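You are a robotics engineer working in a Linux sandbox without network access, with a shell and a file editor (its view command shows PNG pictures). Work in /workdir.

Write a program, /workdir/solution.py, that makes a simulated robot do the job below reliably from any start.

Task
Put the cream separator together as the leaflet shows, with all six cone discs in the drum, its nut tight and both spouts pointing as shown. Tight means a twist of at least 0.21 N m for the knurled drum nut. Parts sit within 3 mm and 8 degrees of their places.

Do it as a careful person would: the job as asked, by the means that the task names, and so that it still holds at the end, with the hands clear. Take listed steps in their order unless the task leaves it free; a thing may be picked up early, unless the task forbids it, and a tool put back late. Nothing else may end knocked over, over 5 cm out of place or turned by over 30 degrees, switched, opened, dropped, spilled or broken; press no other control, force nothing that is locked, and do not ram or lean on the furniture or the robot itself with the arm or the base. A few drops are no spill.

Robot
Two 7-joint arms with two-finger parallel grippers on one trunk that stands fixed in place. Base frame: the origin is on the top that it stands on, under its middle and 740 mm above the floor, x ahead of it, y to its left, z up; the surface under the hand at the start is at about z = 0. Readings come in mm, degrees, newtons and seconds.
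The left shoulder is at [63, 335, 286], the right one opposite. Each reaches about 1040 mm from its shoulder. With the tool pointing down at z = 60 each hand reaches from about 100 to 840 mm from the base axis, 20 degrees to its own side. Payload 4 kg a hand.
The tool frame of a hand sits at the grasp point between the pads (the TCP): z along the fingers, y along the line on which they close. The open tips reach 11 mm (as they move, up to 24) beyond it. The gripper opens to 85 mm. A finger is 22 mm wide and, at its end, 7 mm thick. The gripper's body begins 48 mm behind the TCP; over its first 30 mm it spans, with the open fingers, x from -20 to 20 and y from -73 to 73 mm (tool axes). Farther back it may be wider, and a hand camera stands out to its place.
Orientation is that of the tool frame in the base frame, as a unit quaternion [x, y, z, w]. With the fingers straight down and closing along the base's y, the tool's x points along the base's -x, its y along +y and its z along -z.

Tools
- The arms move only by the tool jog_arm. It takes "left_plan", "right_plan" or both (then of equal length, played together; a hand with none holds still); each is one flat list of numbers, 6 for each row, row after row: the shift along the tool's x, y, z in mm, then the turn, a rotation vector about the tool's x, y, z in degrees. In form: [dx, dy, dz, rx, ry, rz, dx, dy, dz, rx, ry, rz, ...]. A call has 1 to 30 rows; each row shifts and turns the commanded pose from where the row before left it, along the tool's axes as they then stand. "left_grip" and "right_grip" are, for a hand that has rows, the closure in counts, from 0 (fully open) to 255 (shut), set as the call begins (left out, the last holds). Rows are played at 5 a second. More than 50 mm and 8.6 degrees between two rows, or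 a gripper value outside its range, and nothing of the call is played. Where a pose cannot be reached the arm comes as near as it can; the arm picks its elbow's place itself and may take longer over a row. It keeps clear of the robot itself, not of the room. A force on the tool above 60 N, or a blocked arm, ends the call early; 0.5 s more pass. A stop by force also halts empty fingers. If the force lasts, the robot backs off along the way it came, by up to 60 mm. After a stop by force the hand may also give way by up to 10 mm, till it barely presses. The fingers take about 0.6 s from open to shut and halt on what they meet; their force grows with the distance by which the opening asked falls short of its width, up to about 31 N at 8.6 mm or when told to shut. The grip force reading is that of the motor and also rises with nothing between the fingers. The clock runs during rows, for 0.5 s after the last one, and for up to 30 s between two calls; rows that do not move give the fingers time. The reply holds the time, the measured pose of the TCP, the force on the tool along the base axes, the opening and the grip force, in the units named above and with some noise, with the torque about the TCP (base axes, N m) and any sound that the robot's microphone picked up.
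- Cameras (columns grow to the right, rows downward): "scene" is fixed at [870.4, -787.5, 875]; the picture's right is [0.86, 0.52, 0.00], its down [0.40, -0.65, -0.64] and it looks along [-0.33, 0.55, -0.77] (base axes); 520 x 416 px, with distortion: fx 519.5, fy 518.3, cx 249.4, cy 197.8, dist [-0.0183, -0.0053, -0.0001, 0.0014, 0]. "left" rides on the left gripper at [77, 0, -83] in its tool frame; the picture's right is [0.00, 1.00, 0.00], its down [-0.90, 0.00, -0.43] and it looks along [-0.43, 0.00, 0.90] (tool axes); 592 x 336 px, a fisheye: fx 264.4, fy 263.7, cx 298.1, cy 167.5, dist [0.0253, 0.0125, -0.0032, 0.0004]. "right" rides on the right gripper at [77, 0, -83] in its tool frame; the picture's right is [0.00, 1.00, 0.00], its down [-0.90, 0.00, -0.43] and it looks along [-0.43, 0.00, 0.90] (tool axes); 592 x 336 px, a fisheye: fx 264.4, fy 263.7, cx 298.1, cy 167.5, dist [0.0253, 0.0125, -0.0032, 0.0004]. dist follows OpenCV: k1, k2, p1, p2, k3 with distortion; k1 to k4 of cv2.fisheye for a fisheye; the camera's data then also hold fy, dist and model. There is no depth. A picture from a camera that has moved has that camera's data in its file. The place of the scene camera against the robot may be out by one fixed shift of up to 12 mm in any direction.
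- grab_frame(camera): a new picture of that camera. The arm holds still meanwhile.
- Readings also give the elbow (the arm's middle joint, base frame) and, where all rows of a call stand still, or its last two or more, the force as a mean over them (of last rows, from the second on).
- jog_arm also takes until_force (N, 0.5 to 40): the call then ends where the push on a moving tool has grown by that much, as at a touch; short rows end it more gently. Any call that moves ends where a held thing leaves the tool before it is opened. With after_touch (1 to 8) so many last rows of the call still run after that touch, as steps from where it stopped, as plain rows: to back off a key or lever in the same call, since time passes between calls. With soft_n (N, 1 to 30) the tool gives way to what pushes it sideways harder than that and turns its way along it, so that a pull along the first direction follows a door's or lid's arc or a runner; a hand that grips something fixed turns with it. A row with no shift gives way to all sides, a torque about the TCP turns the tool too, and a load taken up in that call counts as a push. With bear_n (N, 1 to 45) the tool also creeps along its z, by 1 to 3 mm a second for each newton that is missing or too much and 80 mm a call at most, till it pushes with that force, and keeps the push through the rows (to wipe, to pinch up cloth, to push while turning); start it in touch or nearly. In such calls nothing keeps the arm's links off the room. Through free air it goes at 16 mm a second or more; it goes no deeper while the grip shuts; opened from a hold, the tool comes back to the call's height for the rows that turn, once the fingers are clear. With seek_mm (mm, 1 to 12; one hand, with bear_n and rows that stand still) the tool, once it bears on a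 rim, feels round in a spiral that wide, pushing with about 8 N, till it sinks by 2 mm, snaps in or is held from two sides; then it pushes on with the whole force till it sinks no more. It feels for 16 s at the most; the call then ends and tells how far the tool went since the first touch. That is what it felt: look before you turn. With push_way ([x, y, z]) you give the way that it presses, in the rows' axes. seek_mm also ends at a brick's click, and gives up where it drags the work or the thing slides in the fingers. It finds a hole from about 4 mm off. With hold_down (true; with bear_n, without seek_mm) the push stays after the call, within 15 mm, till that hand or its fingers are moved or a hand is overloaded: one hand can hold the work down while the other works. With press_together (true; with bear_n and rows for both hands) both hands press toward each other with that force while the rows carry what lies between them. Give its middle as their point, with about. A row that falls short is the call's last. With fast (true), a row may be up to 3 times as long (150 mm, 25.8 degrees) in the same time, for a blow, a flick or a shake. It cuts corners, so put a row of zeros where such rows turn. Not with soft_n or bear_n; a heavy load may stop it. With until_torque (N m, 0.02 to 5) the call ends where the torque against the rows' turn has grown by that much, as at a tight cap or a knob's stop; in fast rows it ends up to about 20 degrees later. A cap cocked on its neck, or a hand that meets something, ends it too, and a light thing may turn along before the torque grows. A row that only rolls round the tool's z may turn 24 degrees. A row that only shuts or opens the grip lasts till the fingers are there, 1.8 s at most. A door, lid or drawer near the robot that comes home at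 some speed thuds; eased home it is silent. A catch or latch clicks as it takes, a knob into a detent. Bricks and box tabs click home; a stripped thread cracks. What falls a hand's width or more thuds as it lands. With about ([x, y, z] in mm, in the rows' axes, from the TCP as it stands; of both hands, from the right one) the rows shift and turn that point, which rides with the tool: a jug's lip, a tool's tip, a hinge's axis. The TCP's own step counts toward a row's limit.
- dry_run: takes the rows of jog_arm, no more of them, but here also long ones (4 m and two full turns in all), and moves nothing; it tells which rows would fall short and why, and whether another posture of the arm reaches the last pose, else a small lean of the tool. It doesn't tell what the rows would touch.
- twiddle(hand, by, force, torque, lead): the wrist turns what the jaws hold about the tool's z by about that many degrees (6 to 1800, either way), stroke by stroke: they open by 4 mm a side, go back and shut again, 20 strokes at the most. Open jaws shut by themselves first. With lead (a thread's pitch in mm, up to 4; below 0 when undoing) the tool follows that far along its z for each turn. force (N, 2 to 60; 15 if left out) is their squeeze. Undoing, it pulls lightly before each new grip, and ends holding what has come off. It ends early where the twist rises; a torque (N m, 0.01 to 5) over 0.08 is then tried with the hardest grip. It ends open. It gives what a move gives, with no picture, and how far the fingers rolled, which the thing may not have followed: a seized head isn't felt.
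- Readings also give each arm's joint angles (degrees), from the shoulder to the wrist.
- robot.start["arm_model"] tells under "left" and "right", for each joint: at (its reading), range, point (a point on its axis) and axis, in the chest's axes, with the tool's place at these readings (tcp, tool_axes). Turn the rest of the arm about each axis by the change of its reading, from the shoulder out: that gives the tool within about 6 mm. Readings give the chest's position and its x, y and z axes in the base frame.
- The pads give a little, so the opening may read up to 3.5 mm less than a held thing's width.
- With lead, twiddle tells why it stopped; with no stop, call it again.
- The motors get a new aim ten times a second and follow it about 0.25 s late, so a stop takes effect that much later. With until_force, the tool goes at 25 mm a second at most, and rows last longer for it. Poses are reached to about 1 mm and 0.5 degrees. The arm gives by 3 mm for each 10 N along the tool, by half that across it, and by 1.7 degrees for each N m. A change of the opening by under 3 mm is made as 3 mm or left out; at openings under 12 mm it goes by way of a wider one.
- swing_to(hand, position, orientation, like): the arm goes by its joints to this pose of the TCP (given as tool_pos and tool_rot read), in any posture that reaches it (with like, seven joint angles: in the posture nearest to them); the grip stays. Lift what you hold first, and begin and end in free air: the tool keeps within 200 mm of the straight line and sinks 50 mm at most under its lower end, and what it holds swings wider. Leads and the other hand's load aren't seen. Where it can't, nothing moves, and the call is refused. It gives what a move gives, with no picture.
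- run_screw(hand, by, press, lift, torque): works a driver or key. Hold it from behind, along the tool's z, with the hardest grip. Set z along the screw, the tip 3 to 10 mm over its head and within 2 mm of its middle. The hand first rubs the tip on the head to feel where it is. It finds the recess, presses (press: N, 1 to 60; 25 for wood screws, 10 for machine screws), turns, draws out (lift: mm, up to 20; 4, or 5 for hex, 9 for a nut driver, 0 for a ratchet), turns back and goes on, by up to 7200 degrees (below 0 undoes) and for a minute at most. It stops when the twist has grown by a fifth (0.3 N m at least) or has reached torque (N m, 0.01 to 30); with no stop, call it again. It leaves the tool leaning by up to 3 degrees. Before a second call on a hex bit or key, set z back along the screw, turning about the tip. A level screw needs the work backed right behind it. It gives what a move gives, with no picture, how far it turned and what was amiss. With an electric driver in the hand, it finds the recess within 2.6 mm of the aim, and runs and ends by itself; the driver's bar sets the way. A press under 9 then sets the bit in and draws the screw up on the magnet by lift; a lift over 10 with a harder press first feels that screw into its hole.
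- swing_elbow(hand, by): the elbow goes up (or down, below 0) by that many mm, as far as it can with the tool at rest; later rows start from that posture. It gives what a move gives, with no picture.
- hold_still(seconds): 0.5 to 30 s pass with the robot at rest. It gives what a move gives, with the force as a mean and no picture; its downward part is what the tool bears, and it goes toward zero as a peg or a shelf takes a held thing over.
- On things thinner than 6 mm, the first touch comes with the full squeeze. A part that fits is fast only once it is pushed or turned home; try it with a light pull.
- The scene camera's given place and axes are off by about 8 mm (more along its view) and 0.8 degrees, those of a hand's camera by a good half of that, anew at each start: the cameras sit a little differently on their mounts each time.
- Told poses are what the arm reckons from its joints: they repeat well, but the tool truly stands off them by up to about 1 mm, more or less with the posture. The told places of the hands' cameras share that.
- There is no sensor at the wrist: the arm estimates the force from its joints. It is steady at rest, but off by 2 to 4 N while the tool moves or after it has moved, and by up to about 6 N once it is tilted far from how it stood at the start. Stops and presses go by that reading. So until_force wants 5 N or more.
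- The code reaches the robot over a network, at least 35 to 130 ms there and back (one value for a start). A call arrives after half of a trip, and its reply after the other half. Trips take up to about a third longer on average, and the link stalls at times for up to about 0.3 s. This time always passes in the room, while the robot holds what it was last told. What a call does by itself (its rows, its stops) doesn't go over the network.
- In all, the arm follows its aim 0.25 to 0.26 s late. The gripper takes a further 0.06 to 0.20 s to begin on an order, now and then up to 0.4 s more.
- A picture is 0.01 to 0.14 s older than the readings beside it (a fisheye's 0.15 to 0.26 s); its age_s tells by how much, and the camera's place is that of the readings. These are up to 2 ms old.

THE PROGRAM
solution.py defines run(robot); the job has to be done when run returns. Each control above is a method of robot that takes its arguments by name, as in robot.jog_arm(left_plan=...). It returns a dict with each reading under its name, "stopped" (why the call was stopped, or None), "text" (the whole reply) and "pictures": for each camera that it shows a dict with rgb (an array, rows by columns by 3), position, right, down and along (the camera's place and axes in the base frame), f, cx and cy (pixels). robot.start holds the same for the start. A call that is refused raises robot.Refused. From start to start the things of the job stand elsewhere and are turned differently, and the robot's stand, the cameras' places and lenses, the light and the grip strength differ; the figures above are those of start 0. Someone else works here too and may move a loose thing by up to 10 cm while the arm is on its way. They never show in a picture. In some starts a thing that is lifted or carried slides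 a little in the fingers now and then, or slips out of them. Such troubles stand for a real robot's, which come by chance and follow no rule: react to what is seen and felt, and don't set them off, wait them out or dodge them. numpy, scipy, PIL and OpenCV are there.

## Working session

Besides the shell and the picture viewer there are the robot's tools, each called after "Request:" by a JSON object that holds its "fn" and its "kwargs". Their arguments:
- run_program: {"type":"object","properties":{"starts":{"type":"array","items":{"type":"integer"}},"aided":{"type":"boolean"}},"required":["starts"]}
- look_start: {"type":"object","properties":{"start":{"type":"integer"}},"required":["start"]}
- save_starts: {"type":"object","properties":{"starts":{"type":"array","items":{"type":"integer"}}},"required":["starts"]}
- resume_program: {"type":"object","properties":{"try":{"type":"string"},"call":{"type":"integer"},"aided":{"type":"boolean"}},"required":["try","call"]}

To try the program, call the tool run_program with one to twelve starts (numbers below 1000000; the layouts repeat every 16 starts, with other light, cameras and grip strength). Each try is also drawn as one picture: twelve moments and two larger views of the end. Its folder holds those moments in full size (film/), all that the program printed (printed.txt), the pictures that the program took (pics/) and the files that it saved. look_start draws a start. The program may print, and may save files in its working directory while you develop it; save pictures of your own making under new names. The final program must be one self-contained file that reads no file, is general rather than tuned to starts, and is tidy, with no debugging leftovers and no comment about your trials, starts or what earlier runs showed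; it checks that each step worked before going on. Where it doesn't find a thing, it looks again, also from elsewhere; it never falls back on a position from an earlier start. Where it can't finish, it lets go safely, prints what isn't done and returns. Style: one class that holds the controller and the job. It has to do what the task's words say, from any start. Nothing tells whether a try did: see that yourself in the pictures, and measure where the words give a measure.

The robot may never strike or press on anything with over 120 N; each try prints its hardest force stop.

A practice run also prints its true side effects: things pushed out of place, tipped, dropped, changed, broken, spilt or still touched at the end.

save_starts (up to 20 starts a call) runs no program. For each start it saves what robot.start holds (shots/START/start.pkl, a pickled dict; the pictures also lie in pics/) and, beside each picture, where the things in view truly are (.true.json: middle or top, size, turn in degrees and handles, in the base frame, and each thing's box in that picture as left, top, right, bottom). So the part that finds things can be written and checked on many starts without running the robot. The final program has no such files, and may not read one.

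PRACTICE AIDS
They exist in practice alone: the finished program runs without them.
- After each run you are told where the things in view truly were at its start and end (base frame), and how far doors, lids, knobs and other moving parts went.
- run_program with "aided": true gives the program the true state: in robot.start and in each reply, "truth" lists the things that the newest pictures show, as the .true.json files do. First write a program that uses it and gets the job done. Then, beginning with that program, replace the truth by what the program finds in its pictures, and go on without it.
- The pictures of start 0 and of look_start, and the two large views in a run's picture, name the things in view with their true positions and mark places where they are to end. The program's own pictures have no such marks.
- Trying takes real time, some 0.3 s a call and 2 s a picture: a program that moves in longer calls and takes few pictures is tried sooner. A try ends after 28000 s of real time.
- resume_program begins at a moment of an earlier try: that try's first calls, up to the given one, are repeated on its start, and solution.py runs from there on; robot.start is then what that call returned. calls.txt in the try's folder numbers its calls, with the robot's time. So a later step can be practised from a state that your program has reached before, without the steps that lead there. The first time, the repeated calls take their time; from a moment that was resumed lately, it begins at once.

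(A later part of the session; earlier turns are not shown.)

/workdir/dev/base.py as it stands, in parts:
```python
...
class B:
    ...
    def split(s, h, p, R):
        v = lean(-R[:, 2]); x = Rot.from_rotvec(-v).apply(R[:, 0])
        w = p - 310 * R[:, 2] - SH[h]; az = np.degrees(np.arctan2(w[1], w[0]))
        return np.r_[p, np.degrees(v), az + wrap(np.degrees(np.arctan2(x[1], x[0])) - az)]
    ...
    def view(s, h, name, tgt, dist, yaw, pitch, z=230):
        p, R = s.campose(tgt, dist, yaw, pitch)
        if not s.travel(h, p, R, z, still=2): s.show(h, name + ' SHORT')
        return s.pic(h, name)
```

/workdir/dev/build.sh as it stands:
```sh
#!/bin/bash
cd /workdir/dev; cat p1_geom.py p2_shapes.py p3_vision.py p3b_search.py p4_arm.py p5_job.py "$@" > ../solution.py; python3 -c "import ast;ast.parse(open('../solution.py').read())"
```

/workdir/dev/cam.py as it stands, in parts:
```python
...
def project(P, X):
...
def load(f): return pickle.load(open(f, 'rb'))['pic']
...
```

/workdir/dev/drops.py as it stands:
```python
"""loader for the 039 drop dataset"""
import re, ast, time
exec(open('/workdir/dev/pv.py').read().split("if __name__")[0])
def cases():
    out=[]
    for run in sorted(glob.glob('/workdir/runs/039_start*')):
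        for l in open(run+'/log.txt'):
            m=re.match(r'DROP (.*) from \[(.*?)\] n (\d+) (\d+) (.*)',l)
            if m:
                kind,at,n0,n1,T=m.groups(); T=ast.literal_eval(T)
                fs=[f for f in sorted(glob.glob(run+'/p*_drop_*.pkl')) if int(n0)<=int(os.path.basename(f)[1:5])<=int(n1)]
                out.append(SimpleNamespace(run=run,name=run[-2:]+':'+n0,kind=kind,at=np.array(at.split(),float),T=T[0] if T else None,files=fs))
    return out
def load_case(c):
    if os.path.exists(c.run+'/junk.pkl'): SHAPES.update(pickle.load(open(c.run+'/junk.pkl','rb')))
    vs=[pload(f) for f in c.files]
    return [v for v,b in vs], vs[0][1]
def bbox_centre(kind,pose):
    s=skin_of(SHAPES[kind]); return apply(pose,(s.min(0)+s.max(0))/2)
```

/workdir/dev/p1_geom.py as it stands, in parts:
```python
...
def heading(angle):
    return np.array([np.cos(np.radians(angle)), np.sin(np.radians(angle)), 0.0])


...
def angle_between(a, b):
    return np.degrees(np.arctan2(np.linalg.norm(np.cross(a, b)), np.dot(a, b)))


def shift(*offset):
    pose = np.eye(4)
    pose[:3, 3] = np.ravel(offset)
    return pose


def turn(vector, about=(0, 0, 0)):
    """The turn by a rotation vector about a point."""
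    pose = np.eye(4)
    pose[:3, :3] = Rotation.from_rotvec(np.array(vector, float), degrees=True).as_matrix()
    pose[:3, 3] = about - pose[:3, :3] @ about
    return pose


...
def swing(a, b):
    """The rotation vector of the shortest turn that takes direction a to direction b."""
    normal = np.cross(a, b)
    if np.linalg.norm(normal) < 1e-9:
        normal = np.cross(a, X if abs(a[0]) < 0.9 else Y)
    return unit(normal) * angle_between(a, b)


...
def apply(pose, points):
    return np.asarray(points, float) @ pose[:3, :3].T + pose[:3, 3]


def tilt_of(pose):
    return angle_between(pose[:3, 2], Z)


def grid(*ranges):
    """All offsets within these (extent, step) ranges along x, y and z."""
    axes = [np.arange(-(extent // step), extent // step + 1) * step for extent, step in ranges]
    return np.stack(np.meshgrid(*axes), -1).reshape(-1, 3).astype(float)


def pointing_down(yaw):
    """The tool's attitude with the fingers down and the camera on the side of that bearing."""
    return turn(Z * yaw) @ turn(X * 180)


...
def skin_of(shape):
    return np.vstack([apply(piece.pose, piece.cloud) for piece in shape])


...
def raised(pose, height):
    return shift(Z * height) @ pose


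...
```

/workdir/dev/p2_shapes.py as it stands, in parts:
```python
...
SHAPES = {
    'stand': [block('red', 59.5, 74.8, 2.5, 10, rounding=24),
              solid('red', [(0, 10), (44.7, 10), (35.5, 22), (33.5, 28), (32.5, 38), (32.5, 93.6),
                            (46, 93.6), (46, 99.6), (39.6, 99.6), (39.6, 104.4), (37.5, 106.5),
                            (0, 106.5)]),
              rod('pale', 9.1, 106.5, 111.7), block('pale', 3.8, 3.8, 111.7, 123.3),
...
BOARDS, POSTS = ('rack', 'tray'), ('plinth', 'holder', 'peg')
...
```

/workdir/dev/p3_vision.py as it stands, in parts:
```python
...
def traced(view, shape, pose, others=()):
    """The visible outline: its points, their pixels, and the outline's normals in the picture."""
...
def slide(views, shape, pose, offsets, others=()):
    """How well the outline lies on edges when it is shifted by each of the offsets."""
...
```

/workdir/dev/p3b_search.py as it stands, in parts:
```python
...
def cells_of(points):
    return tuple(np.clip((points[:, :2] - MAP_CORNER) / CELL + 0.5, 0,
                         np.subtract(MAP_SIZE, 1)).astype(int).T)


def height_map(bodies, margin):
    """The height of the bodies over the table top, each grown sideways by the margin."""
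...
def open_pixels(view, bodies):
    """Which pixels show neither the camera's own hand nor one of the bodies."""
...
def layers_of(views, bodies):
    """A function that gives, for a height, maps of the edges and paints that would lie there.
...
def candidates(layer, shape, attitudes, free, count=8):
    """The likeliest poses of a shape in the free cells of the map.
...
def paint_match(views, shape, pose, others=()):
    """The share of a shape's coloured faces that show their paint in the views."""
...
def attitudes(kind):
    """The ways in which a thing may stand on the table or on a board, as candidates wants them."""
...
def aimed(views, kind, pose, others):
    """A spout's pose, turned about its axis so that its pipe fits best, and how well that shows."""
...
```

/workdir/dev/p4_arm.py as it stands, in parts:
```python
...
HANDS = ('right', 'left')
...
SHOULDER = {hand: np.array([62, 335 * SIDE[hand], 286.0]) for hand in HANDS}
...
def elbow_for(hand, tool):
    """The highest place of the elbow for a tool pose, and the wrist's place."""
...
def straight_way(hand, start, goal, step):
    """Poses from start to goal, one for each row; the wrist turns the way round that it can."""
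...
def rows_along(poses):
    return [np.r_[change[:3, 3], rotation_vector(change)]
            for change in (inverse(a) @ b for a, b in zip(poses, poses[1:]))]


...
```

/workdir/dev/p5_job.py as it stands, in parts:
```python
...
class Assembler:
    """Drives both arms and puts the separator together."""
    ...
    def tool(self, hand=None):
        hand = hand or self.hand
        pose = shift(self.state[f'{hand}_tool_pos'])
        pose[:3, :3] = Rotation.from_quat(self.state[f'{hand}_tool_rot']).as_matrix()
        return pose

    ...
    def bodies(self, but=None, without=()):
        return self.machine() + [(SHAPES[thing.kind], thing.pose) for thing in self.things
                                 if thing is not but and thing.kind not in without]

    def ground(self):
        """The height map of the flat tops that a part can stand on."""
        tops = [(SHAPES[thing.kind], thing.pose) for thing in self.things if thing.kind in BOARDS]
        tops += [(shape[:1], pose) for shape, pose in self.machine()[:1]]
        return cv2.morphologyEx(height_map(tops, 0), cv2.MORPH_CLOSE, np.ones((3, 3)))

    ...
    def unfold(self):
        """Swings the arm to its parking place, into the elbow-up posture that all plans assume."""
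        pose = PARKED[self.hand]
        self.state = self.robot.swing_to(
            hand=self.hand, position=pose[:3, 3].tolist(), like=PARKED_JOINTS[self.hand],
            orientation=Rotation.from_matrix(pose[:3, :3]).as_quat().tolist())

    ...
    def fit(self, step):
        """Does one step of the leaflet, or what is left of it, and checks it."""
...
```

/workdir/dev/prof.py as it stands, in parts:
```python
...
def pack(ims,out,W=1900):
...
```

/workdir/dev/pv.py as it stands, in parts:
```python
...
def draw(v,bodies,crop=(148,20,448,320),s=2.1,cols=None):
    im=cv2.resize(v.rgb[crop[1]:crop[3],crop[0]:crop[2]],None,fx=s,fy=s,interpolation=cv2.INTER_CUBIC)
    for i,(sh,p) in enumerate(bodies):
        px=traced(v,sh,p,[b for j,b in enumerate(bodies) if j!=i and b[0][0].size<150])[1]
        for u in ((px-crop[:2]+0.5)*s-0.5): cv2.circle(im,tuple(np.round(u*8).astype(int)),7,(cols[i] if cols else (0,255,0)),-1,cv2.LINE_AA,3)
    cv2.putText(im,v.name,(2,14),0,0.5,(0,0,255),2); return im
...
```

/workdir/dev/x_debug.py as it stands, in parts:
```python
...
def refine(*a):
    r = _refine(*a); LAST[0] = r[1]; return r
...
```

```bash
cd /workdir/dev; cat > tb.py <<'E'
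def softened(view, blur=1.5):
    return SimpleNamespace(**{**vars(view), 'gradients': [
        1.8 * cv2.GaussianBlur(gradient, (0, 0), blur) for gradient in view.gradients]})


def all_attitudes(kind):
    if kind == 'crank':
        return [turn(Z * yaw) @ turn(X * side) for side in (90, -90) for yaw in range(0, 360, 6)]
    heights = np.linspace(1, -1, NDIR)[:NDIR // 2 + 1 if kind in REVERSIBLE else None]
    return [turn(swing(Z, np.sqrt(1 - z * z) * heading(137.5 * k) + z * Z)) for k, z in enumerate(heights)]

NDIR = 200; KEEP = 24; REVERSIBLE = ('sealing ring', 'drum nut')
def tumbled(views, kind, place, extent, supports, others):
    shape = SHAPES[kind][:1] if 'spout' in kind else SHAPES[kind]
    skin = skin_of(shape)
    middle, skin = skin.mean(0), skin[np.random.default_rng(0).permutation(len(skin))[:250]]
    soft, across, guesses = [softened(view) for view in views], grid((extent, 2), (extent, 2), (0, 1)), []
    for attitude in all_attitudes(kind):
        pose = shift(*place[:2], 0) @ attitude @ shift(-middle)
        points = (apply(pose, skin) + across[:, None]).reshape(-1, 3)
        offsets = np.unique(np.vstack([
            across + Z * (heights[cells_of(points)] - points[:, 2]).reshape(len(across), -1).max(1, keepdims=True).round()
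            for heights in supports]), axis=0)
        level = Z * np.median(offsets[:, 2])
        scores = slide(soft, shape, shift(level) @ pose, offsets - level)
        guesses.append((shift(offsets[scores.argmax()]) @ pose, scores.max()))
    fits = guesses
    for count, reaches in ((KEEP, (6, 4, 3)), (6, (4, 3, 2))):
        fits = [refine(views, shape, pose, (5, 5, 4, 10, 10, 10), others, reaches)
                for pose, _ in sorted(fits, key=lambda fit: -fit[1])[:count]]
    fits = [(pose, score + 0.2 * paint_match(views, shape, pose, others)) for pose, score in fits]
    return sorted(fits, key=lambda fit: -fit[1])
E
cat > t20.py <<'E'
exec(open('/workdir/dev/drops.py').read()); exec(open('/workdir/dev/tb.py').read())
from multiprocessing import Pool
rng=np.random.default_rng(1)
def one(c):
    vs,b=load_case(c); t=time.time()
    place=np.array(c.T[0],float)+np.r_[np.random.default_rng(int(c.name[3:])).uniform(-10,10,2),0]
    others=b.bodies(without=BOARDS)
    fits=tumbled(vs[1:],c.kind,place,16,[b.ground(),height_map(b.bodies(),0)],others)
    p,s=fits[0]; tilt=tilt_of(p)
    rival=[f for f in fits if angle_between(f[0][:3,2],p[:3,2])>15 or np.linalg.norm(bbox_centre(c.kind,f[0])-bbox_centre(c.kind,p))>5]
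    T=c.T[2]
    if c.kind in REVERSIBLE: T=min(T,180-T); tilt=min(tilt,180-tilt)
    d=np.linalg.norm(bbox_centre(c.kind,p)-c.T[0]) if 'spout' not in c.kind else 0
    ok=abs(tilt-T)<6 and d<4.5
    return f"{'  ' if ok else 'XX'} {c.name} {c.kind[:10]} T{T} t{tilt:.0f} d{d:.1f} s{s:.2f} r{rival[0][1] if rival else 0:.2f} {time.time()-t:.0f}s",p
if __name__=='__main__':
    C=[c for c in cases() if c.T and len(c.files)==4 and (c.T[2]>0 or 'all' in sys.argv)]
    if len(sys.argv)>1 and sys.argv[1]!='all': C=[c for c in C if c.name in sys.argv or c.kind in sys.argv]
    cv2.setNumThreads(1)
    with Pool(2) as P: R=P.map(one,C,1)
    for i in range(0,len(R),2): print(' | '.join(r[0].ljust(52) for r in R[i:i+2]))
    pickle.dump({c.name:r[1] for c,r in zip(C,R)},open('/tmp/t20.pkl','wb'))
E
export OMP_NUM_THREADS=1 OPENBLAS_NUM_THREADS=1; time python3 t20.py
```

```text
   64:41 crank T90 t90 d1.1 s0.74 r0.34 7s           |    64:99 sealing ri T0 t2 d1.5 s0.98 r0.00 8s       
   64:116 cone disc T25 t25 d0.3 s0.81 r0.00 13s     |    64:134 cone disc T38 t38 d1.1 s0.71 r0.00 14s    
   64:152 cone disc T126 t126 d0.5 s0.54 r0.36 14s   |    64:225 cream spou T9 t10 d0.0 s0.80 r0.00 14s    
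   64:243 float cham T90 t90 d1.3 s0.83 r0.55 10s    |    64:261 float T134 t134 d0.8 s0.83 r0.55 10s      
   65:40 crank T90 t89 d1.6 s0.73 r0.45 10s          |    65:102 cone disc T147 t146 d1.3 s0.59 r0.00 10s  
   65:121 cone disc T180 t178 d0.9 s0.70 r0.00 14s   |    65:173 skim milk  T7 t3 d0.0 s0.62 r0.57 13s     
   65:192 cream spou T180 t175 d0.0 s0.69 r0.69 11s  |    65:247 milk tank T22 t22 d0.5 s0.75 r0.28 16s    
   66:59 crank T90 t89 d2.5 s0.64 r0.00 9s           |    66:80 drum botto T116 t116 d0.3 s0.56 r0.25 13s  
   66:105 sealing ri T26 t26 d0.7 s0.88 r0.00 8s     |    66:123 cone disc T3 t3 d1.3 s0.85 r0.00 12s      
XX 66:159 cone disc T166 t162 d7.6 s1.05 r0.73 14s   |    66:177 drum hood T126 t125 d0.7 s0.66 r0.40 13s  
   66:238 float cham T180 t179 d0.9 s0.96 r0.00 17s  |    66:274 milk tank T61 t61 d1.0 s0.70 r0.35 12s    
   67:41 crank T90 t90 d2.6 s0.69 r0.39 6s           |    67:61 drum botto T108 t107 d1.0 s0.59 r0.33 10s  
   67:92 sealing ri T21 t20 d0.6 s0.94 r0.00 8s      |    67:109 cone disc T41 t42 d0.6 s0.80 r0.00 13s    
   67:128 cone disc T146 t146 d0.8 s0.64 r0.00 12s   |    67:145 cone disc T177 t176 d0.6 s0.85 r0.00 11s  
   67:164 drum hood T126 t125 d0.6 s0.68 r0.00 18s   | XX 67:201 skim milk  T162 t9 d0.0 s0.52 r0.43 10s   
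   69:72 crank T90 t89 d0.9 s0.70 r0.33 8s           |    69:118 sealing ri T21 t19 d0.8 s0.92 r0.00 7s    
   69:135 cone disc T52 t53 d0.6 s0.73 r0.48 13s     |    69:154 cone disc T22 t23 d1.3 s0.79 r0.00 11s    
   69:189 drum hood T126 t125 d1.4 s0.59 r0.35 10s   |    69:227 skim milk  T90 t90 d0.0 s0.78 r0.78 13s   
   69:246 cream spou T90 t90 d0.0 s0.79 r0.79 13s    |    69:265 float cham T157 t157 d0.5 s0.96 r0.76 17s 
   69:284 float T24 t23 d1.1 s0.83 r0.67 11s         |    69:304 milk tank T61 t61 d0.4 s0.66 r0.22 18s    
XX 70:51 crank T99 t89 d2.8 s0.65 r0.55 9s           |    70:68 drum botto T108 t108 d3.3 s0.45 r0.23 14s  
   70:130 cone disc T180 t174 d1.9 s0.72 r0.00 12s   |    70:149 cone disc T127 t126 d2.7 s0.49 r0.45 15s  
   70:167 drum hood T6 t6 d1.8 s0.73 r0.00 19s       |    70:221 cream spou T15 t15 d0.0 s0.60 r0.46 17s   
   76:41 crank T90 t92 d1.8 s0.70 r0.34 8s           |    76:61 drum botto T30 t30 d0.5 s0.78 r0.42 16s    
XX 76:198 cream spou T136 t39 d0.0 s0.42 r0.41 16s   |    76:217 float cham T180 t179 d1.0 s0.90 r0.00 13s 
   76:235 float T19 t18 d0.9 s0.91 r0.77 7s          |    79:56 crank T90 t89 d1.1 s0.73 r0.37 8s          
   79:76 drum botto T108 t107 d1.4 s0.57 r0.31 18s   |    79:103 sealing ri T23 t22 d0.8 s0.90 r0.00 7s    
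XX 79:201 cream spou T171 t12 d0.0 s0.39 r0.35 14s   |    79:220 float cham T16 t16 d0.9 s0.75 r0.74 13s   
real	5m43.520s
user	10m29.960s
sys	0m39.967s
```

```bash
cd /workdir/dev; cat > t21.py <<'E'
exec(open('/workdir/dev/drops.py').read())
R=pickle.load(open('/tmp/t20.pkl','rb')); ims=[]
for name in sys.argv[1:]:
    k=2
    if '/' in name: name,k=name.split('/'); k=int(k)
    c=[c for c in cases() if c.name==name][0]; vs,b=load_case(c)
    ims.append(draw(vs[k],[(SHAPES[c.kind],R[name])],crop=(148,20,448,280),s=1.4))
pack(ims,'/workdir/v/a.png')
E
python3 t21.py 66:159 67:201 76:198 79:201 65:192 65:173; grep -n "def pack" -A12 prof.py
```

```text
24:def pack(ims,out,W=1900):
25-    rows=[[]];w=0
26-    for im in ims:
27-        if w+im.shape[1]>W: rows.append([]);w=0
28-        rows[-1].append(im);w+=im.shape[1]
29-    R=[]
30-    for r in rows:
31-        h=max(i.shape[0] for i in r); c=np.zeros((h,W,3),np.uint8);x=0
32-        for i in r: c[:i.shape[0],x:x+i.shape[1]]=i;x+=i.shape[1]
33-        R.append(c)
34-    save(out,np.vstack(R))
35-A='../runs/004_start4/%s.pkl'; B5='../runs/005_start4/%s.pkl'
```

View /workdir/v/a.png

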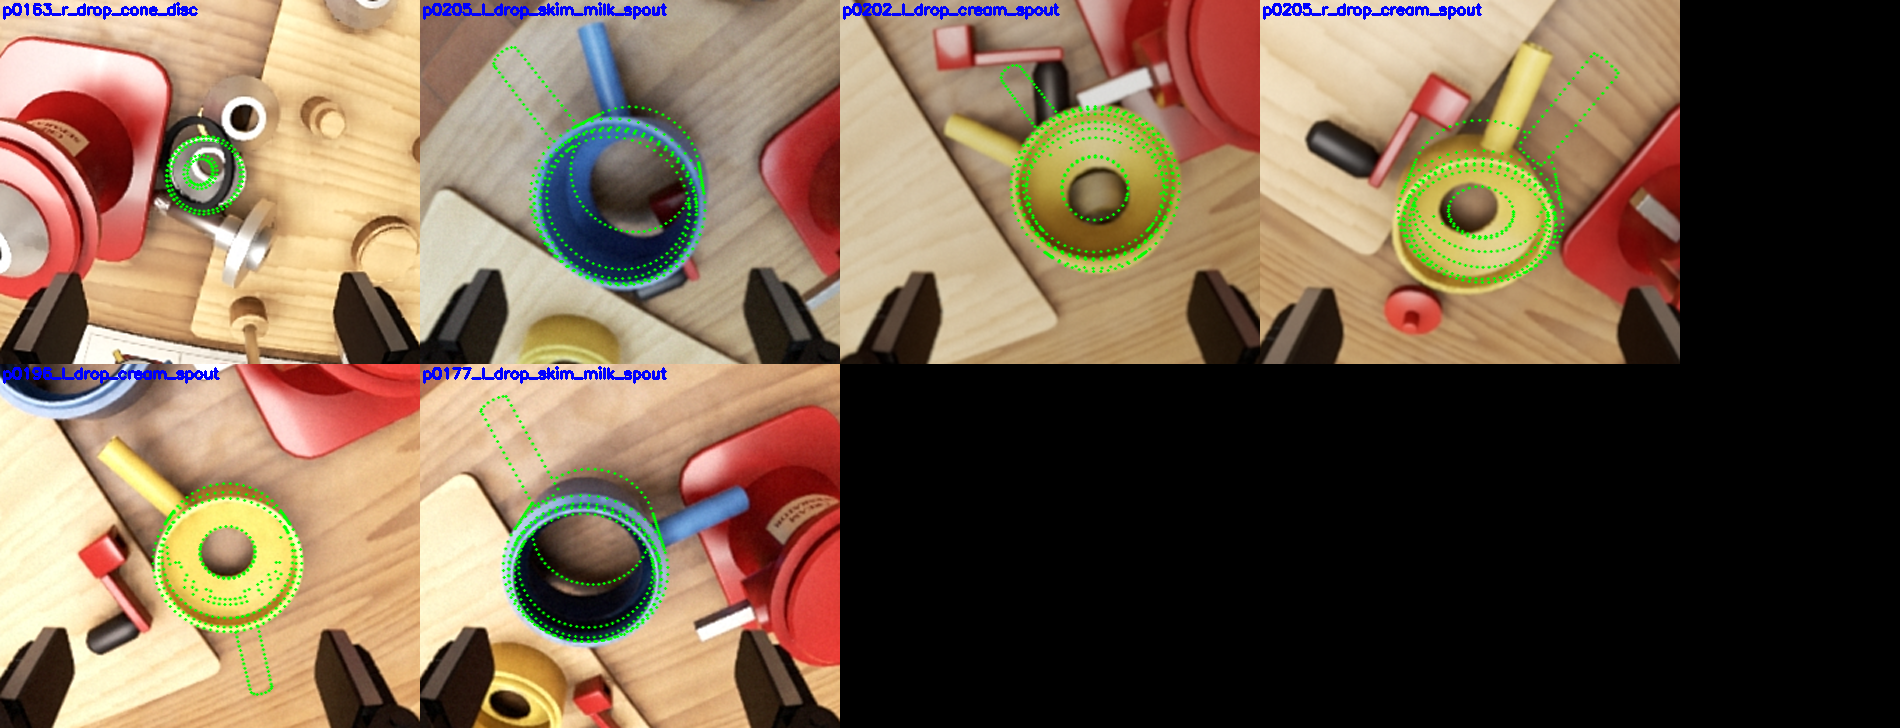

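```bash
cd /workdir/dev; python3 - <<'E'
s=open('tb.py').read()
a=s.index("    fits = guesses\n")
s=s[:a]+'''    def fitted(body, poses, reaches):
        fits = [refine(views, body, pose, LOOSE, others, reaches) for pose in poses]
        fits = [(pose, (score + 0.2 * paint_match(views, body, pose, others)) * exposure(views, body, pose, others))
                for pose, score in fits]
        return sorted(fits, key=lambda fit: -fit[1])

    fits = fitted(shape, [pose for pose, _ in sorted(guesses, key=lambda fit: -fit[1])[:KEEP]], (6, 4, 3))
    poses = [pose for pose, _ in fits[:4]]
    flip = turn(X * 180, Z * (skin[:, 2].min() + skin[:, 2].max()) / 2)
    fits = fitted(shape, poses + [pose @ flip for pose in poses[:2]], (4, 3, 2))
    if 'spout' in kind:
        fits = fitted(SHAPES[kind], [aimed(views[::2], kind, pose, others)[0] for pose, _ in fits], (3, 2))
    return fits

LOOSE = (5, 5, 4, 10, 10, 10)
def exposure(views, shape, pose, others):
    seen, whole = (sum(len(traced(view, shape, pose, bodies)[0]) for view in views) for bodies in (others, ()))
    return min(2 * seen / (whole + 1), 1)
'''
open('tb.py','w').write(s)
t=open('t20.py').read()
t=t.replace("fits=tumbled(vs[1:],c.kind,place,16,","fits=tumbled(vs[1:],c.kind,place,36 if 'spout' in c.kind else 16,").replace("if 'spout' not in c.kind else 0","")
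open('t20.py','w').write(t)
E
export OMP_NUM_THREADS=1 OPENBLAS_NUM_THREADS=1; sed -i "s/and (c.T\[2\]>0 or 'all' in sys.argv)/and (c.T[2]>0 or 'all' in sys.argv or 'spout' in c.kind)/" t20.py; time python3 t20.py "skim milk spout" "cream spout" 66:159
```

```text
XX 64:205 skim milk  T0 t0 d6.6 s0.79 r0.56 54s      | XX 64:225 cream spou T9 t10 d6.1 s0.81 r0.59 58s    
XX 65:173 skim milk  T7 t7 d6.1 s0.86 r0.63 52s      | XX 65:192 cream spou T180 t180 d7.0 s0.84 r0.51 50s 
   66:159 cone disc T166 t163 d0.3 s0.32 r0.28 14s   | XX 66:207 skim milk  T0 t0 d6.9 s0.86 r0.60 58s     
XX 67:201 skim milk  T162 t160 d4.7 s0.59 r0.52 48s  | XX 69:227 skim milk  T90 t90 d6.2 s0.79 r0.64 54s   
XX 69:246 cream spou T90 t90 d6.1 s0.80 r0.48 58s    | XX 70:203 skim milk  T0 t0 d7.2 s0.74 r0.52 54s     
XX 70:221 cream spou T15 t15 d6.6 s0.62 r0.41 58s    | XX 76:198 cream spou T136 t136 d6.3 s0.69 r0.45 60s 
XX 79:201 cream spou T171 t172 d6.3 s0.82 r0.47 53s 
real	5m37.774s
user	10m39.815s
sys	0m24.855s
```

```bash
cd /workdir/dev; cat >> tb.py <<'E'

TUMBLES = {'crank': (-90,), 'drum bottom': (30, 108), 'sealing ring': (22,), 'cone disc': (40, 126, 150, 180), 'drum hood': (90, 126, 180),
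           'drum nut': (90,), 'float': (134,), 'milk tank': (61, 180), 'tap': (85,)}
def resting(kind, pose, floor=0):
    return raised(pose, floor - apply(pose, skin_of(SHAPES[kind]))[:, 2].min())
def fallen_attitudes(kind):
    return [(resting(kind, turn(X * tilt), floor), [0] if tilt == 180 else range(0, 360, 6 if kind in ('tap', 'crank', 'drum bottom') else 15))
            for tilt in TUMBLES.get(kind, (90, 160, 180)) for floor in (0, 10)]
E
cat > t22.py <<'E'
exec(open('/workdir/dev/drops.py').read()); exec(open('/workdir/dev/tb.py').read())
from multiprocessing import Pool
def one(c):
    vs,b=load_case(c); t=time.time(); kind=c.kind
    taken = height_map(b.bodies(without=['leaflet',*POSTS,'cone disc']), 0)
    free = cv2.morphologyEx(taken, cv2.MORPH_CLOSE, np.ones((9, 9))) <= 12
    free[:60]=False
    shape=SHAPES[kind][:1] if 'spout' in kind else SHAPES[kind]; mid=skin_of(shape).mean(0)
    A=attitudes(kind)+fallen_attitudes(kind)
    if 'spout' in kind: A=[(r,[0]) for r,_ in attitudes(kind)]+fallen_attitudes(kind)
    if kind=='tap': A=fallen_attitudes(kind)
    G=list(candidates(layers_of(vs[:1],b.bodies(without=BOARDS)),shape,A,free,6))
    P=[apply(g,mid) for g in G]
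    if not c.T: return f"   {c.name} {kind[:10]} ? {P[0].round()} from {c.at}",G[0]
    d=[np.linalg.norm((p-c.T[0])[:2]) for p in P]; lim=36 if 'spout' in kind else 22
    r=[k for k,x in enumerate(d) if x<lim]
    return f"{'  ' if r and r[0]==0 else 'XX'} {c.name} {kind[:10]} T{c.T[2]} r{r[0] if r else '-'} d{d[r[0]] if r else 0:.0f} {time.time()-t:.0f}s",G[0]
if __name__=='__main__':
    C=[c for c in cases() if len(c.files)==4 and (not c.T or c.T[2]>0)]
    if len(sys.argv)>1: C=[c for c in C if c.name in sys.argv or c.kind in sys.argv]
    cv2.setNumThreads(1)
    with Pool(2) as P: R=P.map(one,C,1)
    for i in range(0,len(R),3): print('|'.join(r[0].ljust(36) for r in R[i:i+3]))
    pickle.dump({c.name:r[1] for c,r in zip(C,R)},open('/tmp/t20.pkl','wb'))
E
export OMP_NUM_THREADS=1 OPENBLAS_NUM_THREADS=1; time python3 t22.py
```

```text
   64:41 crank T90 r0 d10 2s        |   64:99 sealing ri T180 r0 d2 1s   |   64:116 cone disc T25 r0 d2 1s    
XX 64:134 cone disc T38 r- d0 1s    |XX 64:152 cone disc T126 r- d0 1s   |   64:186 drum nut ? [ 372. -184.   11.] from [ 445. -160.  128.]
   64:225 cream spou T9 r0 d28 1s   |   64:243 float cham T90 r0 d9 2s   |XX 64:261 float T134 r- d0 1s       
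   64:297 tap ? [ 378. -159.   20.] from [ 495. -227.  211.]|   65:40 crank T90 r0 d6 2s         |   65:102 cone disc T147 r0 d8 1s   
XX 65:121 cone disc T180 r- d0 1s   |   65:155 drum nut ? [ 422. -256.   11.] from [ 494. -303.  112.]|   65:173 skim milk  T7 r0 d23 2s   
   65:192 cream spou T180 r0 d21 2s |XX 65:247 milk tank T22 r- d0 2s    |   65:267 tap ? [ 466. -134.   20.] from [ 474. -189.  110.]
   66:59 crank T90 r0 d8 2s         |   66:80 drum botto T116 r0 d17 2s  |XX 66:105 sealing ri T154 r- d0 1s  
XX 66:123 cone disc T3 r- d0 1s     |XX 66:159 cone disc T166 r- d0 2s   |XX 66:177 drum hood T126 r4 d22 2s  
   66:238 float cham T180 r0 d2 2s  |   66:274 milk tank T61 r0 d8 2s    |   66:292 tap ? [ 446. -349.   20.] from [ 452. -292.  109.]
   67:41 crank T90 r0 d8 2s         |   67:61 drum botto T108 r0 d9 3s   |   67:92 sealing ri T21 r0 d1 1s    
   67:109 cone disc T41 r0 d13 1s   |   67:128 cone disc T146 r0 d9 2s   |   67:145 cone disc T177 r0 d1 2s   
XX 67:164 drum hood T126 r5 d4 2s   |   67:181 drum nut ? [ 564. -384.   24.] from [ 501. -222.  182.]|   67:201 skim milk  T162 r0 d18 2s 
   67:283 tap ? [ 393. -318.   20.] from [ 442. -315.   53.]|   69:72 crank T90 r0 d8 2s         |   69:118 sealing ri T159 r0 d3 1s  
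XX 69:135 cone disc T52 r3 d3 1s    |XX 69:154 cone disc T22 r- d0 1s    |XX 69:189 drum hood T126 r1 d4 1s   
   69:208 drum nut ? [ 614. -624.   14.] from [ 554. -324.  122.]|   69:227 skim milk  T90 r0 d23 2s  |   69:246 cream spou T90 r0 d19 1s  
XX 69:265 float cham T157 r- d0 2s  |XX 69:284 float T24 r- d0 1s        |XX 69:304 milk tank T61 r- d0 2s    
   69:324 tap ? [ 266. -167.   20.] from [ 425. -237.  115.]|   70:51 crank T99 r0 d6 2s         |XX 70:68 drum botto T108 r- d0 2s   
   70:130 cone disc T180 r0 d4 1s   |XX 70:149 cone disc T127 r5 d12 1s  |XX 70:167 drum hood T6 r- d0 1s     
   70:184 drum nut ? [ 484. -306.   16.] from [ 485. -267.  127.]|   70:221 cream spou T15 r0 d3 1s   |   70:296 tap ? [ 513. -302.   10.] from [ 453. -294.  109.]
   76:41 crank T90 r0 d7 2s         |   76:61 drum botto T30 r0 d2 2s    |   76:166 drum nut ? [ 710. -150.   14.] from [601.  -8. 128.]
XX 76:198 cream spou T136 r1 d20 1s |   76:217 float cham T180 r0 d2 2s  |   76:235 float T19 r0 d0 1s        
   76:271 tap ? [437. -48.  10.] from [484. -50. 177.]|   79:56 crank T90 r0 d7 2s         |XX 79:76 drum botto T108 r1 d5 2s   
   79:103 sealing ri T23 r0 d4 1s   |   79:170 drum nut ? [648.  14.  24.] from [ 543. -270.  130.]|   79:201 cream spou T171 r0 d23 1s 
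   79:220 float cham T16 r0 d2 2s   |   79:275 tap ? [ 438. -161.   10.] from [ 439. -201.   75.]
real	0m56.011s
user	1m44.926s
sys	0m4.605s
```

```bash
cd /workdir/dev; cat > t23.py <<'E'
exec(open('/workdir/dev/drops.py').read())
R=pickle.load(open('/tmp/t20.pkl','rb')); ims=[]
for name in sys.argv[1:]:
    c=[c for c in cases() if c.name==name][0]; vs,b=load_case(c); v=vs[0]
    rgb=v.rgb.copy(); m=open_pixels(v,b.bodies(without=BOARDS)); rgb[m==0]//=2; v.rgb=rgb
    at=np.array(c.T[0],float) if c.T else R[name][:3,3]
    u=project(v,at[None])[0].astype(int); x0=int(np.clip(u[0]-110,0,372)); y0=int(np.clip(u[1]-85,0,166))
    cv2.circle(v.rgb,tuple(map(int,u)),2,(255,0,255),-1); v.name=name+' '+c.kind
    ims.append(draw(v,[(SHAPES[c.kind],R[name])],crop=(x0,y0,x0+220,y0+170),s=1.7))
pack(ims,'/workdir/v/a.png')
E
python3 t23.py 64:134 64:152 64:261 65:121 65:247 66:105 66:177 67:164 69:154 69:265 69:284 69:304 70:68 64:297 66:292
```

```text
(no output)
```

View /workdir/v/a.png

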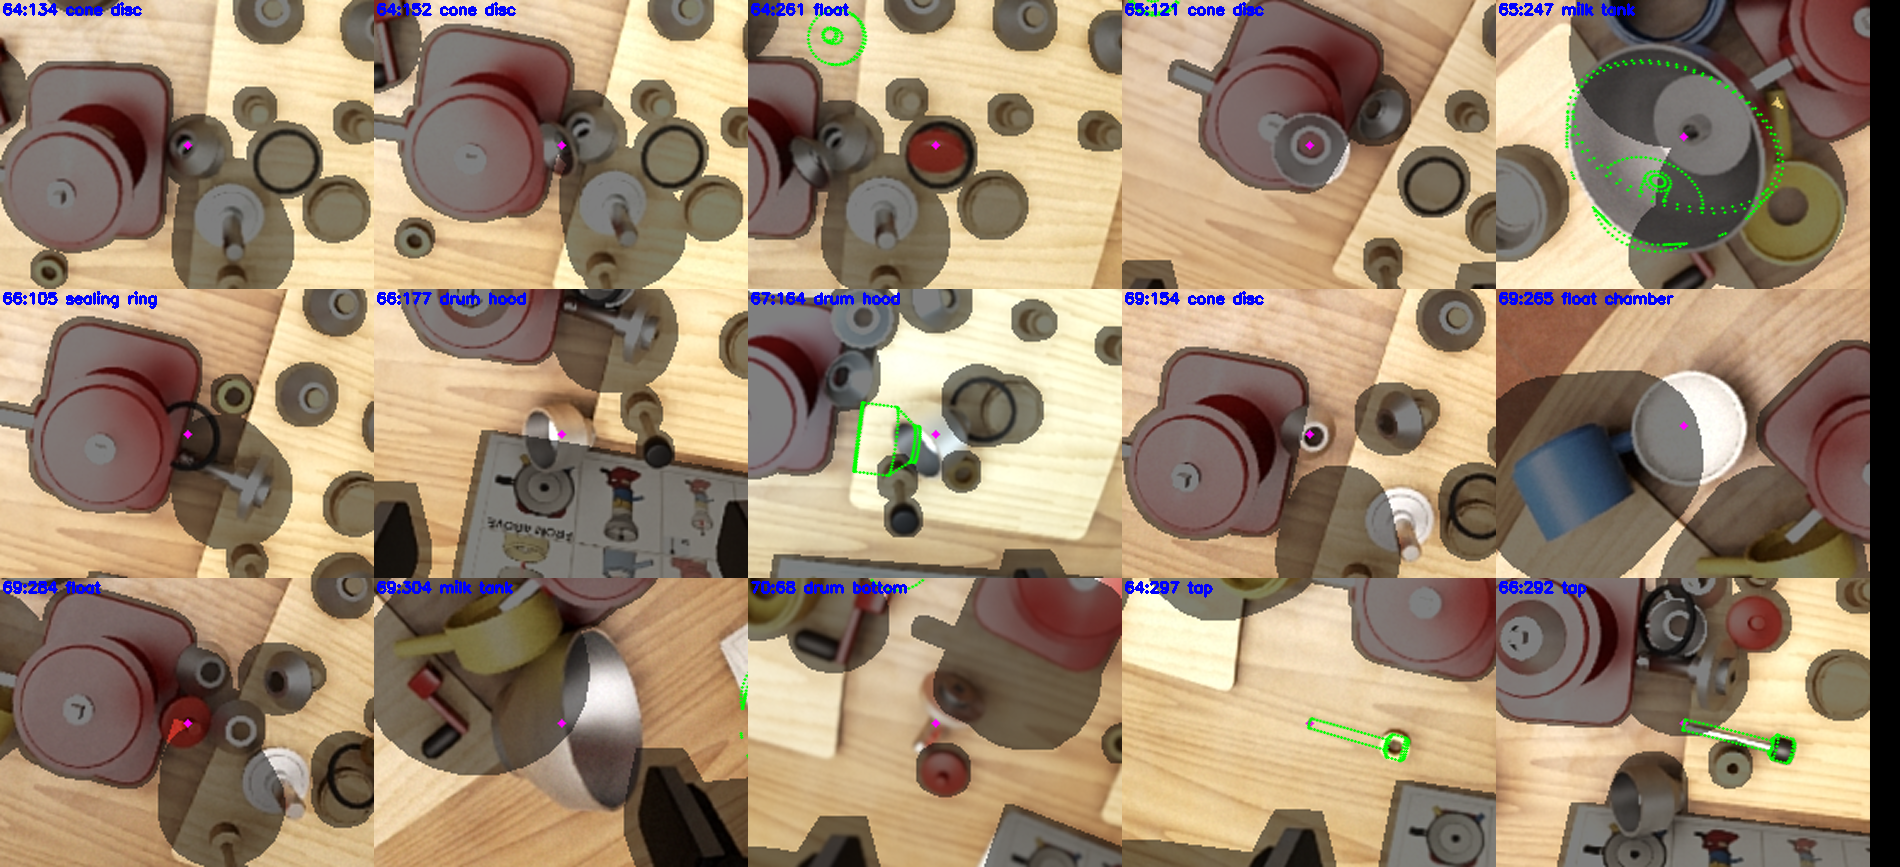

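```bash
cd /workdir/dev; grep -rh -A3 "dry" ../runs/00[1-9]*/printed.txt ../runs/01*/printed.txt 2>/dev/null | cut -c1-400 | head -12; grep -l dry_run e*.py base.py x_base.py; cat mock.py | head -70; for k in crank "drum bottom" "sealing ring" "cone disc" "drum hood" "drum nut" "skim" "cream" "float chamber" "float 0" "milk tank" tap; do echo -n "$k: "; grep -h -B1 "^  moved" ../runs/037*/log.txt | grep "fit $k" | sed 's/.* \(0\.[0-9]*\|1\.[0-9]*\) \[.*/\1/' | sort -n | tr '\n' ' ' | cut -c1-40; done
```

```text
"""kinematic stand-in: catches crashes only"""
import sys, os, pickle, glob, numpy as np
from scipy.spatial.transform import Rotation
G={}; exec(compile(open('/workdir/solution.py').read(),'solution.py','exec'),G)
S=int(sys.argv[1]); stand,things=pickle.load(open(f'/workdir/dev/world{S}.pkl','rb'))
class Mock:
    Refused=type('Refused',(Exception,),{})
    def __init__(s,d):
        s.s=pickle.load(open('/workdir/shots/4/start.pkl','rb')); s.pic={h:pickle.load(open(f'{d}/{h[0]}_over0.pkl','rb'))['pic'] for h in('left','right')}
        s.s.update(stopped=None,text=''); s.start=dict(s.s); s.rows=0
    def pose(s,h):
        p=G['shift'](s.s[h+'_tool_pos']); p[:3,:3]=Rotation.from_quat(s.s[h+'_tool_rot']).as_matrix(); return p
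    def jog_arm(s,**k):
        for h in('left','right'):
            if h+'_plan' in k:
                p=s.pose(h); R=np.reshape(k[h+'_plan'],(-1,6)); assert len(R)<=30
                for r in R:
                    assert np.linalg.norm(r[:3])<=50 and (np.linalg.norm(r[3:])<=8.6 or np.linalg.norm(r[3:5])<1e-6 and abs(r[5])<=24),r
                    p=p@G['motion'](r)
                    if G['slack'](h,p)<-2: print('SLACK',h,round(G['slack'](h,p)),p[:3,3].round())
                s.s[h+'_tool_pos']=list(p[:3,3]); s.s[h+'_tool_rot']=Rotation.from_matrix(p[:3,:3]).as_quat(); s.s['time']+=.2*len(R)+.6
                if h+'_grip' in k: s.s[h+'_opening']=85.3-.3345*k[h+'_grip'] if k[h+'_grip']<255 else W[0]; s.s[h+'_finger_force']=.5
        return dict(s.s,stopped=None)
    def grab_frame(s,camera):
        P=dict(s.pic[camera]); c=s.pose(camera)@G['MOUNT']; P.update(position=c[:3,3],right=c[:3,0],down=c[:3,1],along=c[:3,2],rgb=np.full_like(P['rgb'],128))
        return dict(s.s,pictures={camera:P})
    def swing_to(s,hand,position,orientation,**k): s.s[hand+'_tool_pos']=position; s.s[hand+'_tool_rot']=orientation; s.s[hand+'_elbow']=[0,0,900]; return dict(s.s)
    def twiddle(s,**k): return dict(s.s,stopped='rose to the torque',**{'fingers rolled':3})
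    def __getattr__(s,n): return lambda **k: dict(s.s)
W=[0]; _plan=G['Assembler'].plan
def plan(s,st,th):
    p=_plan(s,st,th)
    if p and not s.load: W[0]=p.grip.width
    return p
G['Assembler'].plan=plan; G['aimed']=lambda v,k,p,o:(p,.6)
B=[]; A=G['Assembler']; init=A.__init__
A.__init__=lambda s,r:(init(s,r),B.append(s))[0]
G['mount_from_pads']=lambda v:G['MOUNT']; G['slide']=lambda v,sh,p,o,*a,**k:-np.linalg.norm(o,axis=1)
G['nudged']=lambda v,sh,p,*a,**k:G['raised'](p,8) if len(a[1])==7*7*19 else p
G['refine']=lambda v,sh,p,*a,**k:(p,.6); G['calibrate']=lambda v,st,m:(m,st,.6)
G['candidates']=lambda l,sh,*a,**k:[stand if sh is G['SHAPES']['stand'] else [t.pose for t in things if G['SHAPES'][t.kind] is sh or t.kind=='rack' and sh is G['SHAPES']['full rack']][0]]
G['other_attitudes']=lambda v,k,g,o:[g]
os.makedirs('/tmp/mock',exist_ok=True); os.chdir('/tmp/mock'); G['run'](Mock('/workdir/runs/006_start4'))
crank: 0.82 0.87 0.87 0.88 0.88 0.89 0.90 0.92 
drum bottom: 0.62 0.67 0.70 0.75 0.76 0.77 0.82 0.82 
sealing ring: 0.64 0.75 0.78 0.82 0.82 0.83 0.84 0.84 
cone disc: 0.82 0.82 0.82 0.83 0.83 0.83 0.84 0.84 
drum hood: 0.77 0.77 0.78 0.79 0.79 0.81 0.81 0.81 
drum nut: 0.67 0.72 0.79 0.79 0.82 0.82 0.82 0.83 
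skim: 0.74 0.75 0.75 0.75 0.76 0.76 0.76 0.77 
cream: 0.67 0.68 0.69 0.70 0.72 0.72 0.72 0.73 
float chamber: 0.56 0.63 0.66 0.68 0.68 0.69 0.71 0.72 
float 0: 0.89 0.93 0.93 0.94 0.94 0.94 0.95 0.96 
milk tank: 0.67 0.70 0.71 0.75 0.76 0.76 0.79 0.80 
tap: 0.73 0.74 0.75 0.76 0.76 0.77 0.78 0.78 
```

```bash
cd /workdir/dev; cat > e20.py <<'E'
def run(robot):
    b = Assembler(robot); out = []
    for b.hand in HANDS: b.unfold()
    b.hand = 'right'; rng = np.random.default_rng(0)
    for k in range(260):
        place = np.array([rng.uniform(380, 680), rng.uniform(-450, 50), rng.uniform(25, 60)])
        lean = rng.uniform(-45, 78); yaw = rng.uniform(-180, 180)
        goal = shift(place) @ pointing_down(yaw) @ turn(Y * lean)
        if (724 - np.linalg.norm(elbow_for('right', goal)[1] - SHOULDER['right'])) < 0: continue
        way = [b.tool(), *straight_way('right', b.tool(), raised(goal, 120), 44), raised(goal, 60), goal]
        if len(way) > 31: way = way[::2] + [goal]
        try: r = robot.dry_run(right_plan=np.ravel(rows_along(way)).tolist())
        except robot.Refused as e: print('refused', e); continue
        out.append((place, lean, yaw, goal, len(way), {k: v for k, v in r.items() if k != 'pictures'}))
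    import pickle; pickle.dump(out, open('dry.pkl', 'wb')); print(len(out))
E
./build.sh e20.py
```

```text
(no output)
```

Request:
{"fn": "run_program", "kwargs": {"starts": [4], "aided": true}}

```text
start 4: the program ran to its end; ended at 34 s after 245 calls; force stops 0; side effects: none; picture: runs/040_start4/film.png
truly, at the start (base frame, mm): separator stand middle [520.0, -75.0, 62.0], turned 90.0 degrees; crank middle [423.0, 149.0, 21.0], turned 88.0 degrees; drum bottom middle [471.0, -413.0, 52.0], turned 47.0 degrees; sealing ring middle [515.0, -321.0, 24.0], turned 90.0 degrees; cone disc middle [676.0, -406.0, 29.0], turned 90.0 degrees; cone disc middle [675.0, -321.0, 29.0], turned 90.0 degrees; cone disc middle [675.0, -236.0, 29.0], turned 90.0 degrees; cone disc middle [596.0, -406.0, 29.0], turned 90.0 degrees; cone disc middle [595.0, -321.0, 29.0], turned 90.0 degrees; cone disc middle [595.0, -236.0, 29.0], turned 90.0 degrees; drum hood middle [673.0, -75.0, 25.0], turned 31.0 degrees; skim milk spout middle [632.0, 171.0, 44.0], turned 38.0 degrees; cream spout middle [527.0, 180.0, 31.0], turned 138.0 degrees; float chamber middle [653.0, 369.0, 31.0], turned -144.0 degrees; float middle [410.0, -288.0, 24.0], turned 84.0 degrees; milk tank middle [446.0, 314.0, 53.0], turned 88.0 degrees
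truly, at the end (base frame, mm): separator stand middle [520.0, -75.0, 62.0], turned 90.0 degrees; crank middle [423.0, 149.0, 21.0], turned 88.0 degrees; drum bottom middle [471.0, -413.0, 52.0], turned 47.0 degrees; sealing ring middle [515.0, -321.0, 24.0], turned 90.0 degrees; cone disc middle [676.0, -406.0, 29.0], turned 90.0 degrees; cone disc middle [675.0, -321.0, 29.0], turned 90.0 degrees; cone disc middle [675.0, -236.0, 29.0], turned 90.0 degrees; cone disc middle [596.0, -406.0, 29.0], turned 90.0 degrees; cone disc middle [595.0, -321.0, 29.0], turned 90.0 degrees; cone disc middle [595.0, -236.0, 29.0], turned 90.0 degrees; drum hood middle [673.0, -75.0, 25.0], turned 31.0 degrees; skim milk spout middle [632.0, 171.0, 44.0], turned 38.0 degrees; cream spout middle [527.0, 180.0, 31.0], turned 138.0 degrees; float chamber middle [653.0, 369.0, 31.0], turned -144.0 degrees; float middle [410.0, -288.0, 24.0], turned 84.0 degrees; milk tank middle [446.0, 314.0, 53.0], turned 88.0 degrees
243
```

```bash
cd /workdir/dev; python3 - <<'E'
exec(open('/workdir/dev/pv.py').read().split("if __name__")[0])
D=pickle.load(open('../runs/040_start4/dry.pkl','rb'))
print(D[0][5])
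import collections,re
c=collections.Counter(re.sub(r'-?[\d.]+','N',d[5]['text'])[:260] for d in D)
for t,n in c.most_common(8): print(n,t)
E
```

```text
{'stopped': None, 'text': 'every row is in reach', 'every row is in reach': '', 'truth': [{'name': 'separator stand', 'centre': [520.0, -75.0, 62.0], 'size': [142.0, 150.0, 124.0], 'yaw': 90.0, 'tilt': 0, 'foot_top_z': [0.0, 124.0]}, {'name': 'crank', 'centre': [423.0, 149.0, 21.0], 'size': [69.0, 22.0, 76.0], 'yaw': 88.0, 'tilt': 90, 'foot_top_z': [10.0, 32.0]}, {'name': 'drum bottom', 'centre': [471.0, -413.0, 52.0], 'size': [58.0, 58.0, 83.0], 'yaw': 47.0, 'tilt': 0, 'foot_top_z': [10.0, 93.0]}, {'name': 'sealing ring', 'centre': [515.0, -321.0, 24.0], 'size': [58.0, 58.0, 4.0], 'yaw': 90.0, 'tilt': 0, 'foot_top_z': [22.0, 26.0]}, {'name': 'cone disc', 'centre': [676.0, -406.0, 29.0], 'size': [48.0, 48.0, 16.0], 'yaw': 90.0, 'tilt': 0, 'foot_top_z': [21.0, 37.0]}, {'name': 'cone disc', 'centre': [675.0, -321.0, 29.0], 'size': [48.0, 48.0, 16.0], 'yaw': 90.0, 'tilt': 0, 'foot_top_z': [21.0, 37.0]}, {'name': 'cone disc', 'centre': [675.0, -236.0, 29.0], 'size': [48.0, 48.0, 16.0], 'yaw': 90.0, 'tilt': 0, 'foot_top_z': [21.0, 37.0]}, {'name': 'cone disc', 'centre': [596.0, -406.0, 29.0], 'size': [48.0, 48.0, 16.0], 'yaw': 90.0, 'tilt': 0, 'foot_top_z': [21.0, 37.0]}, {'name': 'cone disc', 'centre': [595.0, -321.0, 29.0], 'size': [48.0, 48.0, 16.0], 'yaw': 90.0, 'tilt': 0, 'foot_top_z': [21.0, 37.0]}, {'name': 'cone disc', 'centre': [595.0, -236.0, 29.0], 'size': [48.0, 48.0, 16.0], 'yaw': 90.0, 'tilt': 0, 'foot_top_z': [21.0, 37.0]}, {'name': 'drum hood', 'centre': [673.0, -75.0, 25.0], 'size': [58.0, 58.0, 49.0], 'yaw': 31.0, 'tilt': 0, 'foot_top_z': [0.0, 49.0]}, {'name': 'skim milk spout', 'centre': [632.0, 171.0, 44.0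], 'size': [114.0, 125.0, 68.0], 'yaw': 38.0, 'tilt': 0, 'foot_top_z': [10.0, 78.0]}, {'name': 'cream spout', 'centre': [527.0, 180.0, 31.0], 'size': [114.0, 125.0, 42.0], 'yaw': 138.0, 'tilt': 0, 'foot_top_z': [10.0, 52.0]}, {'name': 'float chamber', 'centre': [653.0, 369.0, 31.0], 'size': [87.0, 87.0, 42.0], 'yaw': -144.0, 'tilt': 0, 'foot_top_z': [10.0, 52.0]}, {'name': 'float', 'centre': [410.0, -288.0, 24.0], 'size': [44.0, 44.0, 28.0], 'yaw': 84.0, 'tilt': 0, 'foot_top_z': [10.0, 38.0]}, {'name': 'milk tank', 'centre': [446.0, 314.0, 53.0], 'size': [148.0, 144.0, 85.0], 'yaw': 88.0, 'tilt': 0, 'foot_top_z': [10.0, 95.0]}]}
231 every row is in reach
2 right hand would fall short: row N, N, N, N, N, N (row N: joint N at its end (N is at the shoulder); short by N mm and N degrees; no clear posture reaches the last pose from here; it does with the tool turned by [N, N, N] degrees about the base axes)
2 right hand would fall short: row N (row N: joint N at its end (N is at the shoulder); short by N mm and N degrees; another posture of the arm reaches the last pose)
2 right hand would fall short: row N, N (row N: joint N at its end (N is at the shoulder); short by N mm and N degrees; another posture of the arm reaches the last pose)
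1 right hand would fall short: row N, N, N, N, N (row N: joint N at its end (N is at the shoulder); short by N mm and N degrees; no clear posture reaches the last pose from here; it does with the tool turned by [N, N, N] degrees about the base axes)
1 right hand would fall short: row N, N, N (row N: joint N at its end (N is at the shoulder); short by N mm and N degrees; no clear posture reaches the last pose from here; it does with the tool turned by [N, N, N] degrees about the base axes)
1 right hand would fall short: row N (row N: joint N at its end (N is at the shoulder); short by N mm and N degrees; no clear posture reaches the last pose from here; it does with the tool turned by [N, N, N] degrees about the base axes)
1 right hand would fall short: row N, N, N, N, N (row N: joint N at its end (N is at the shoulder); short by N mm and N degrees; another posture of the arm reaches the last pose)
```

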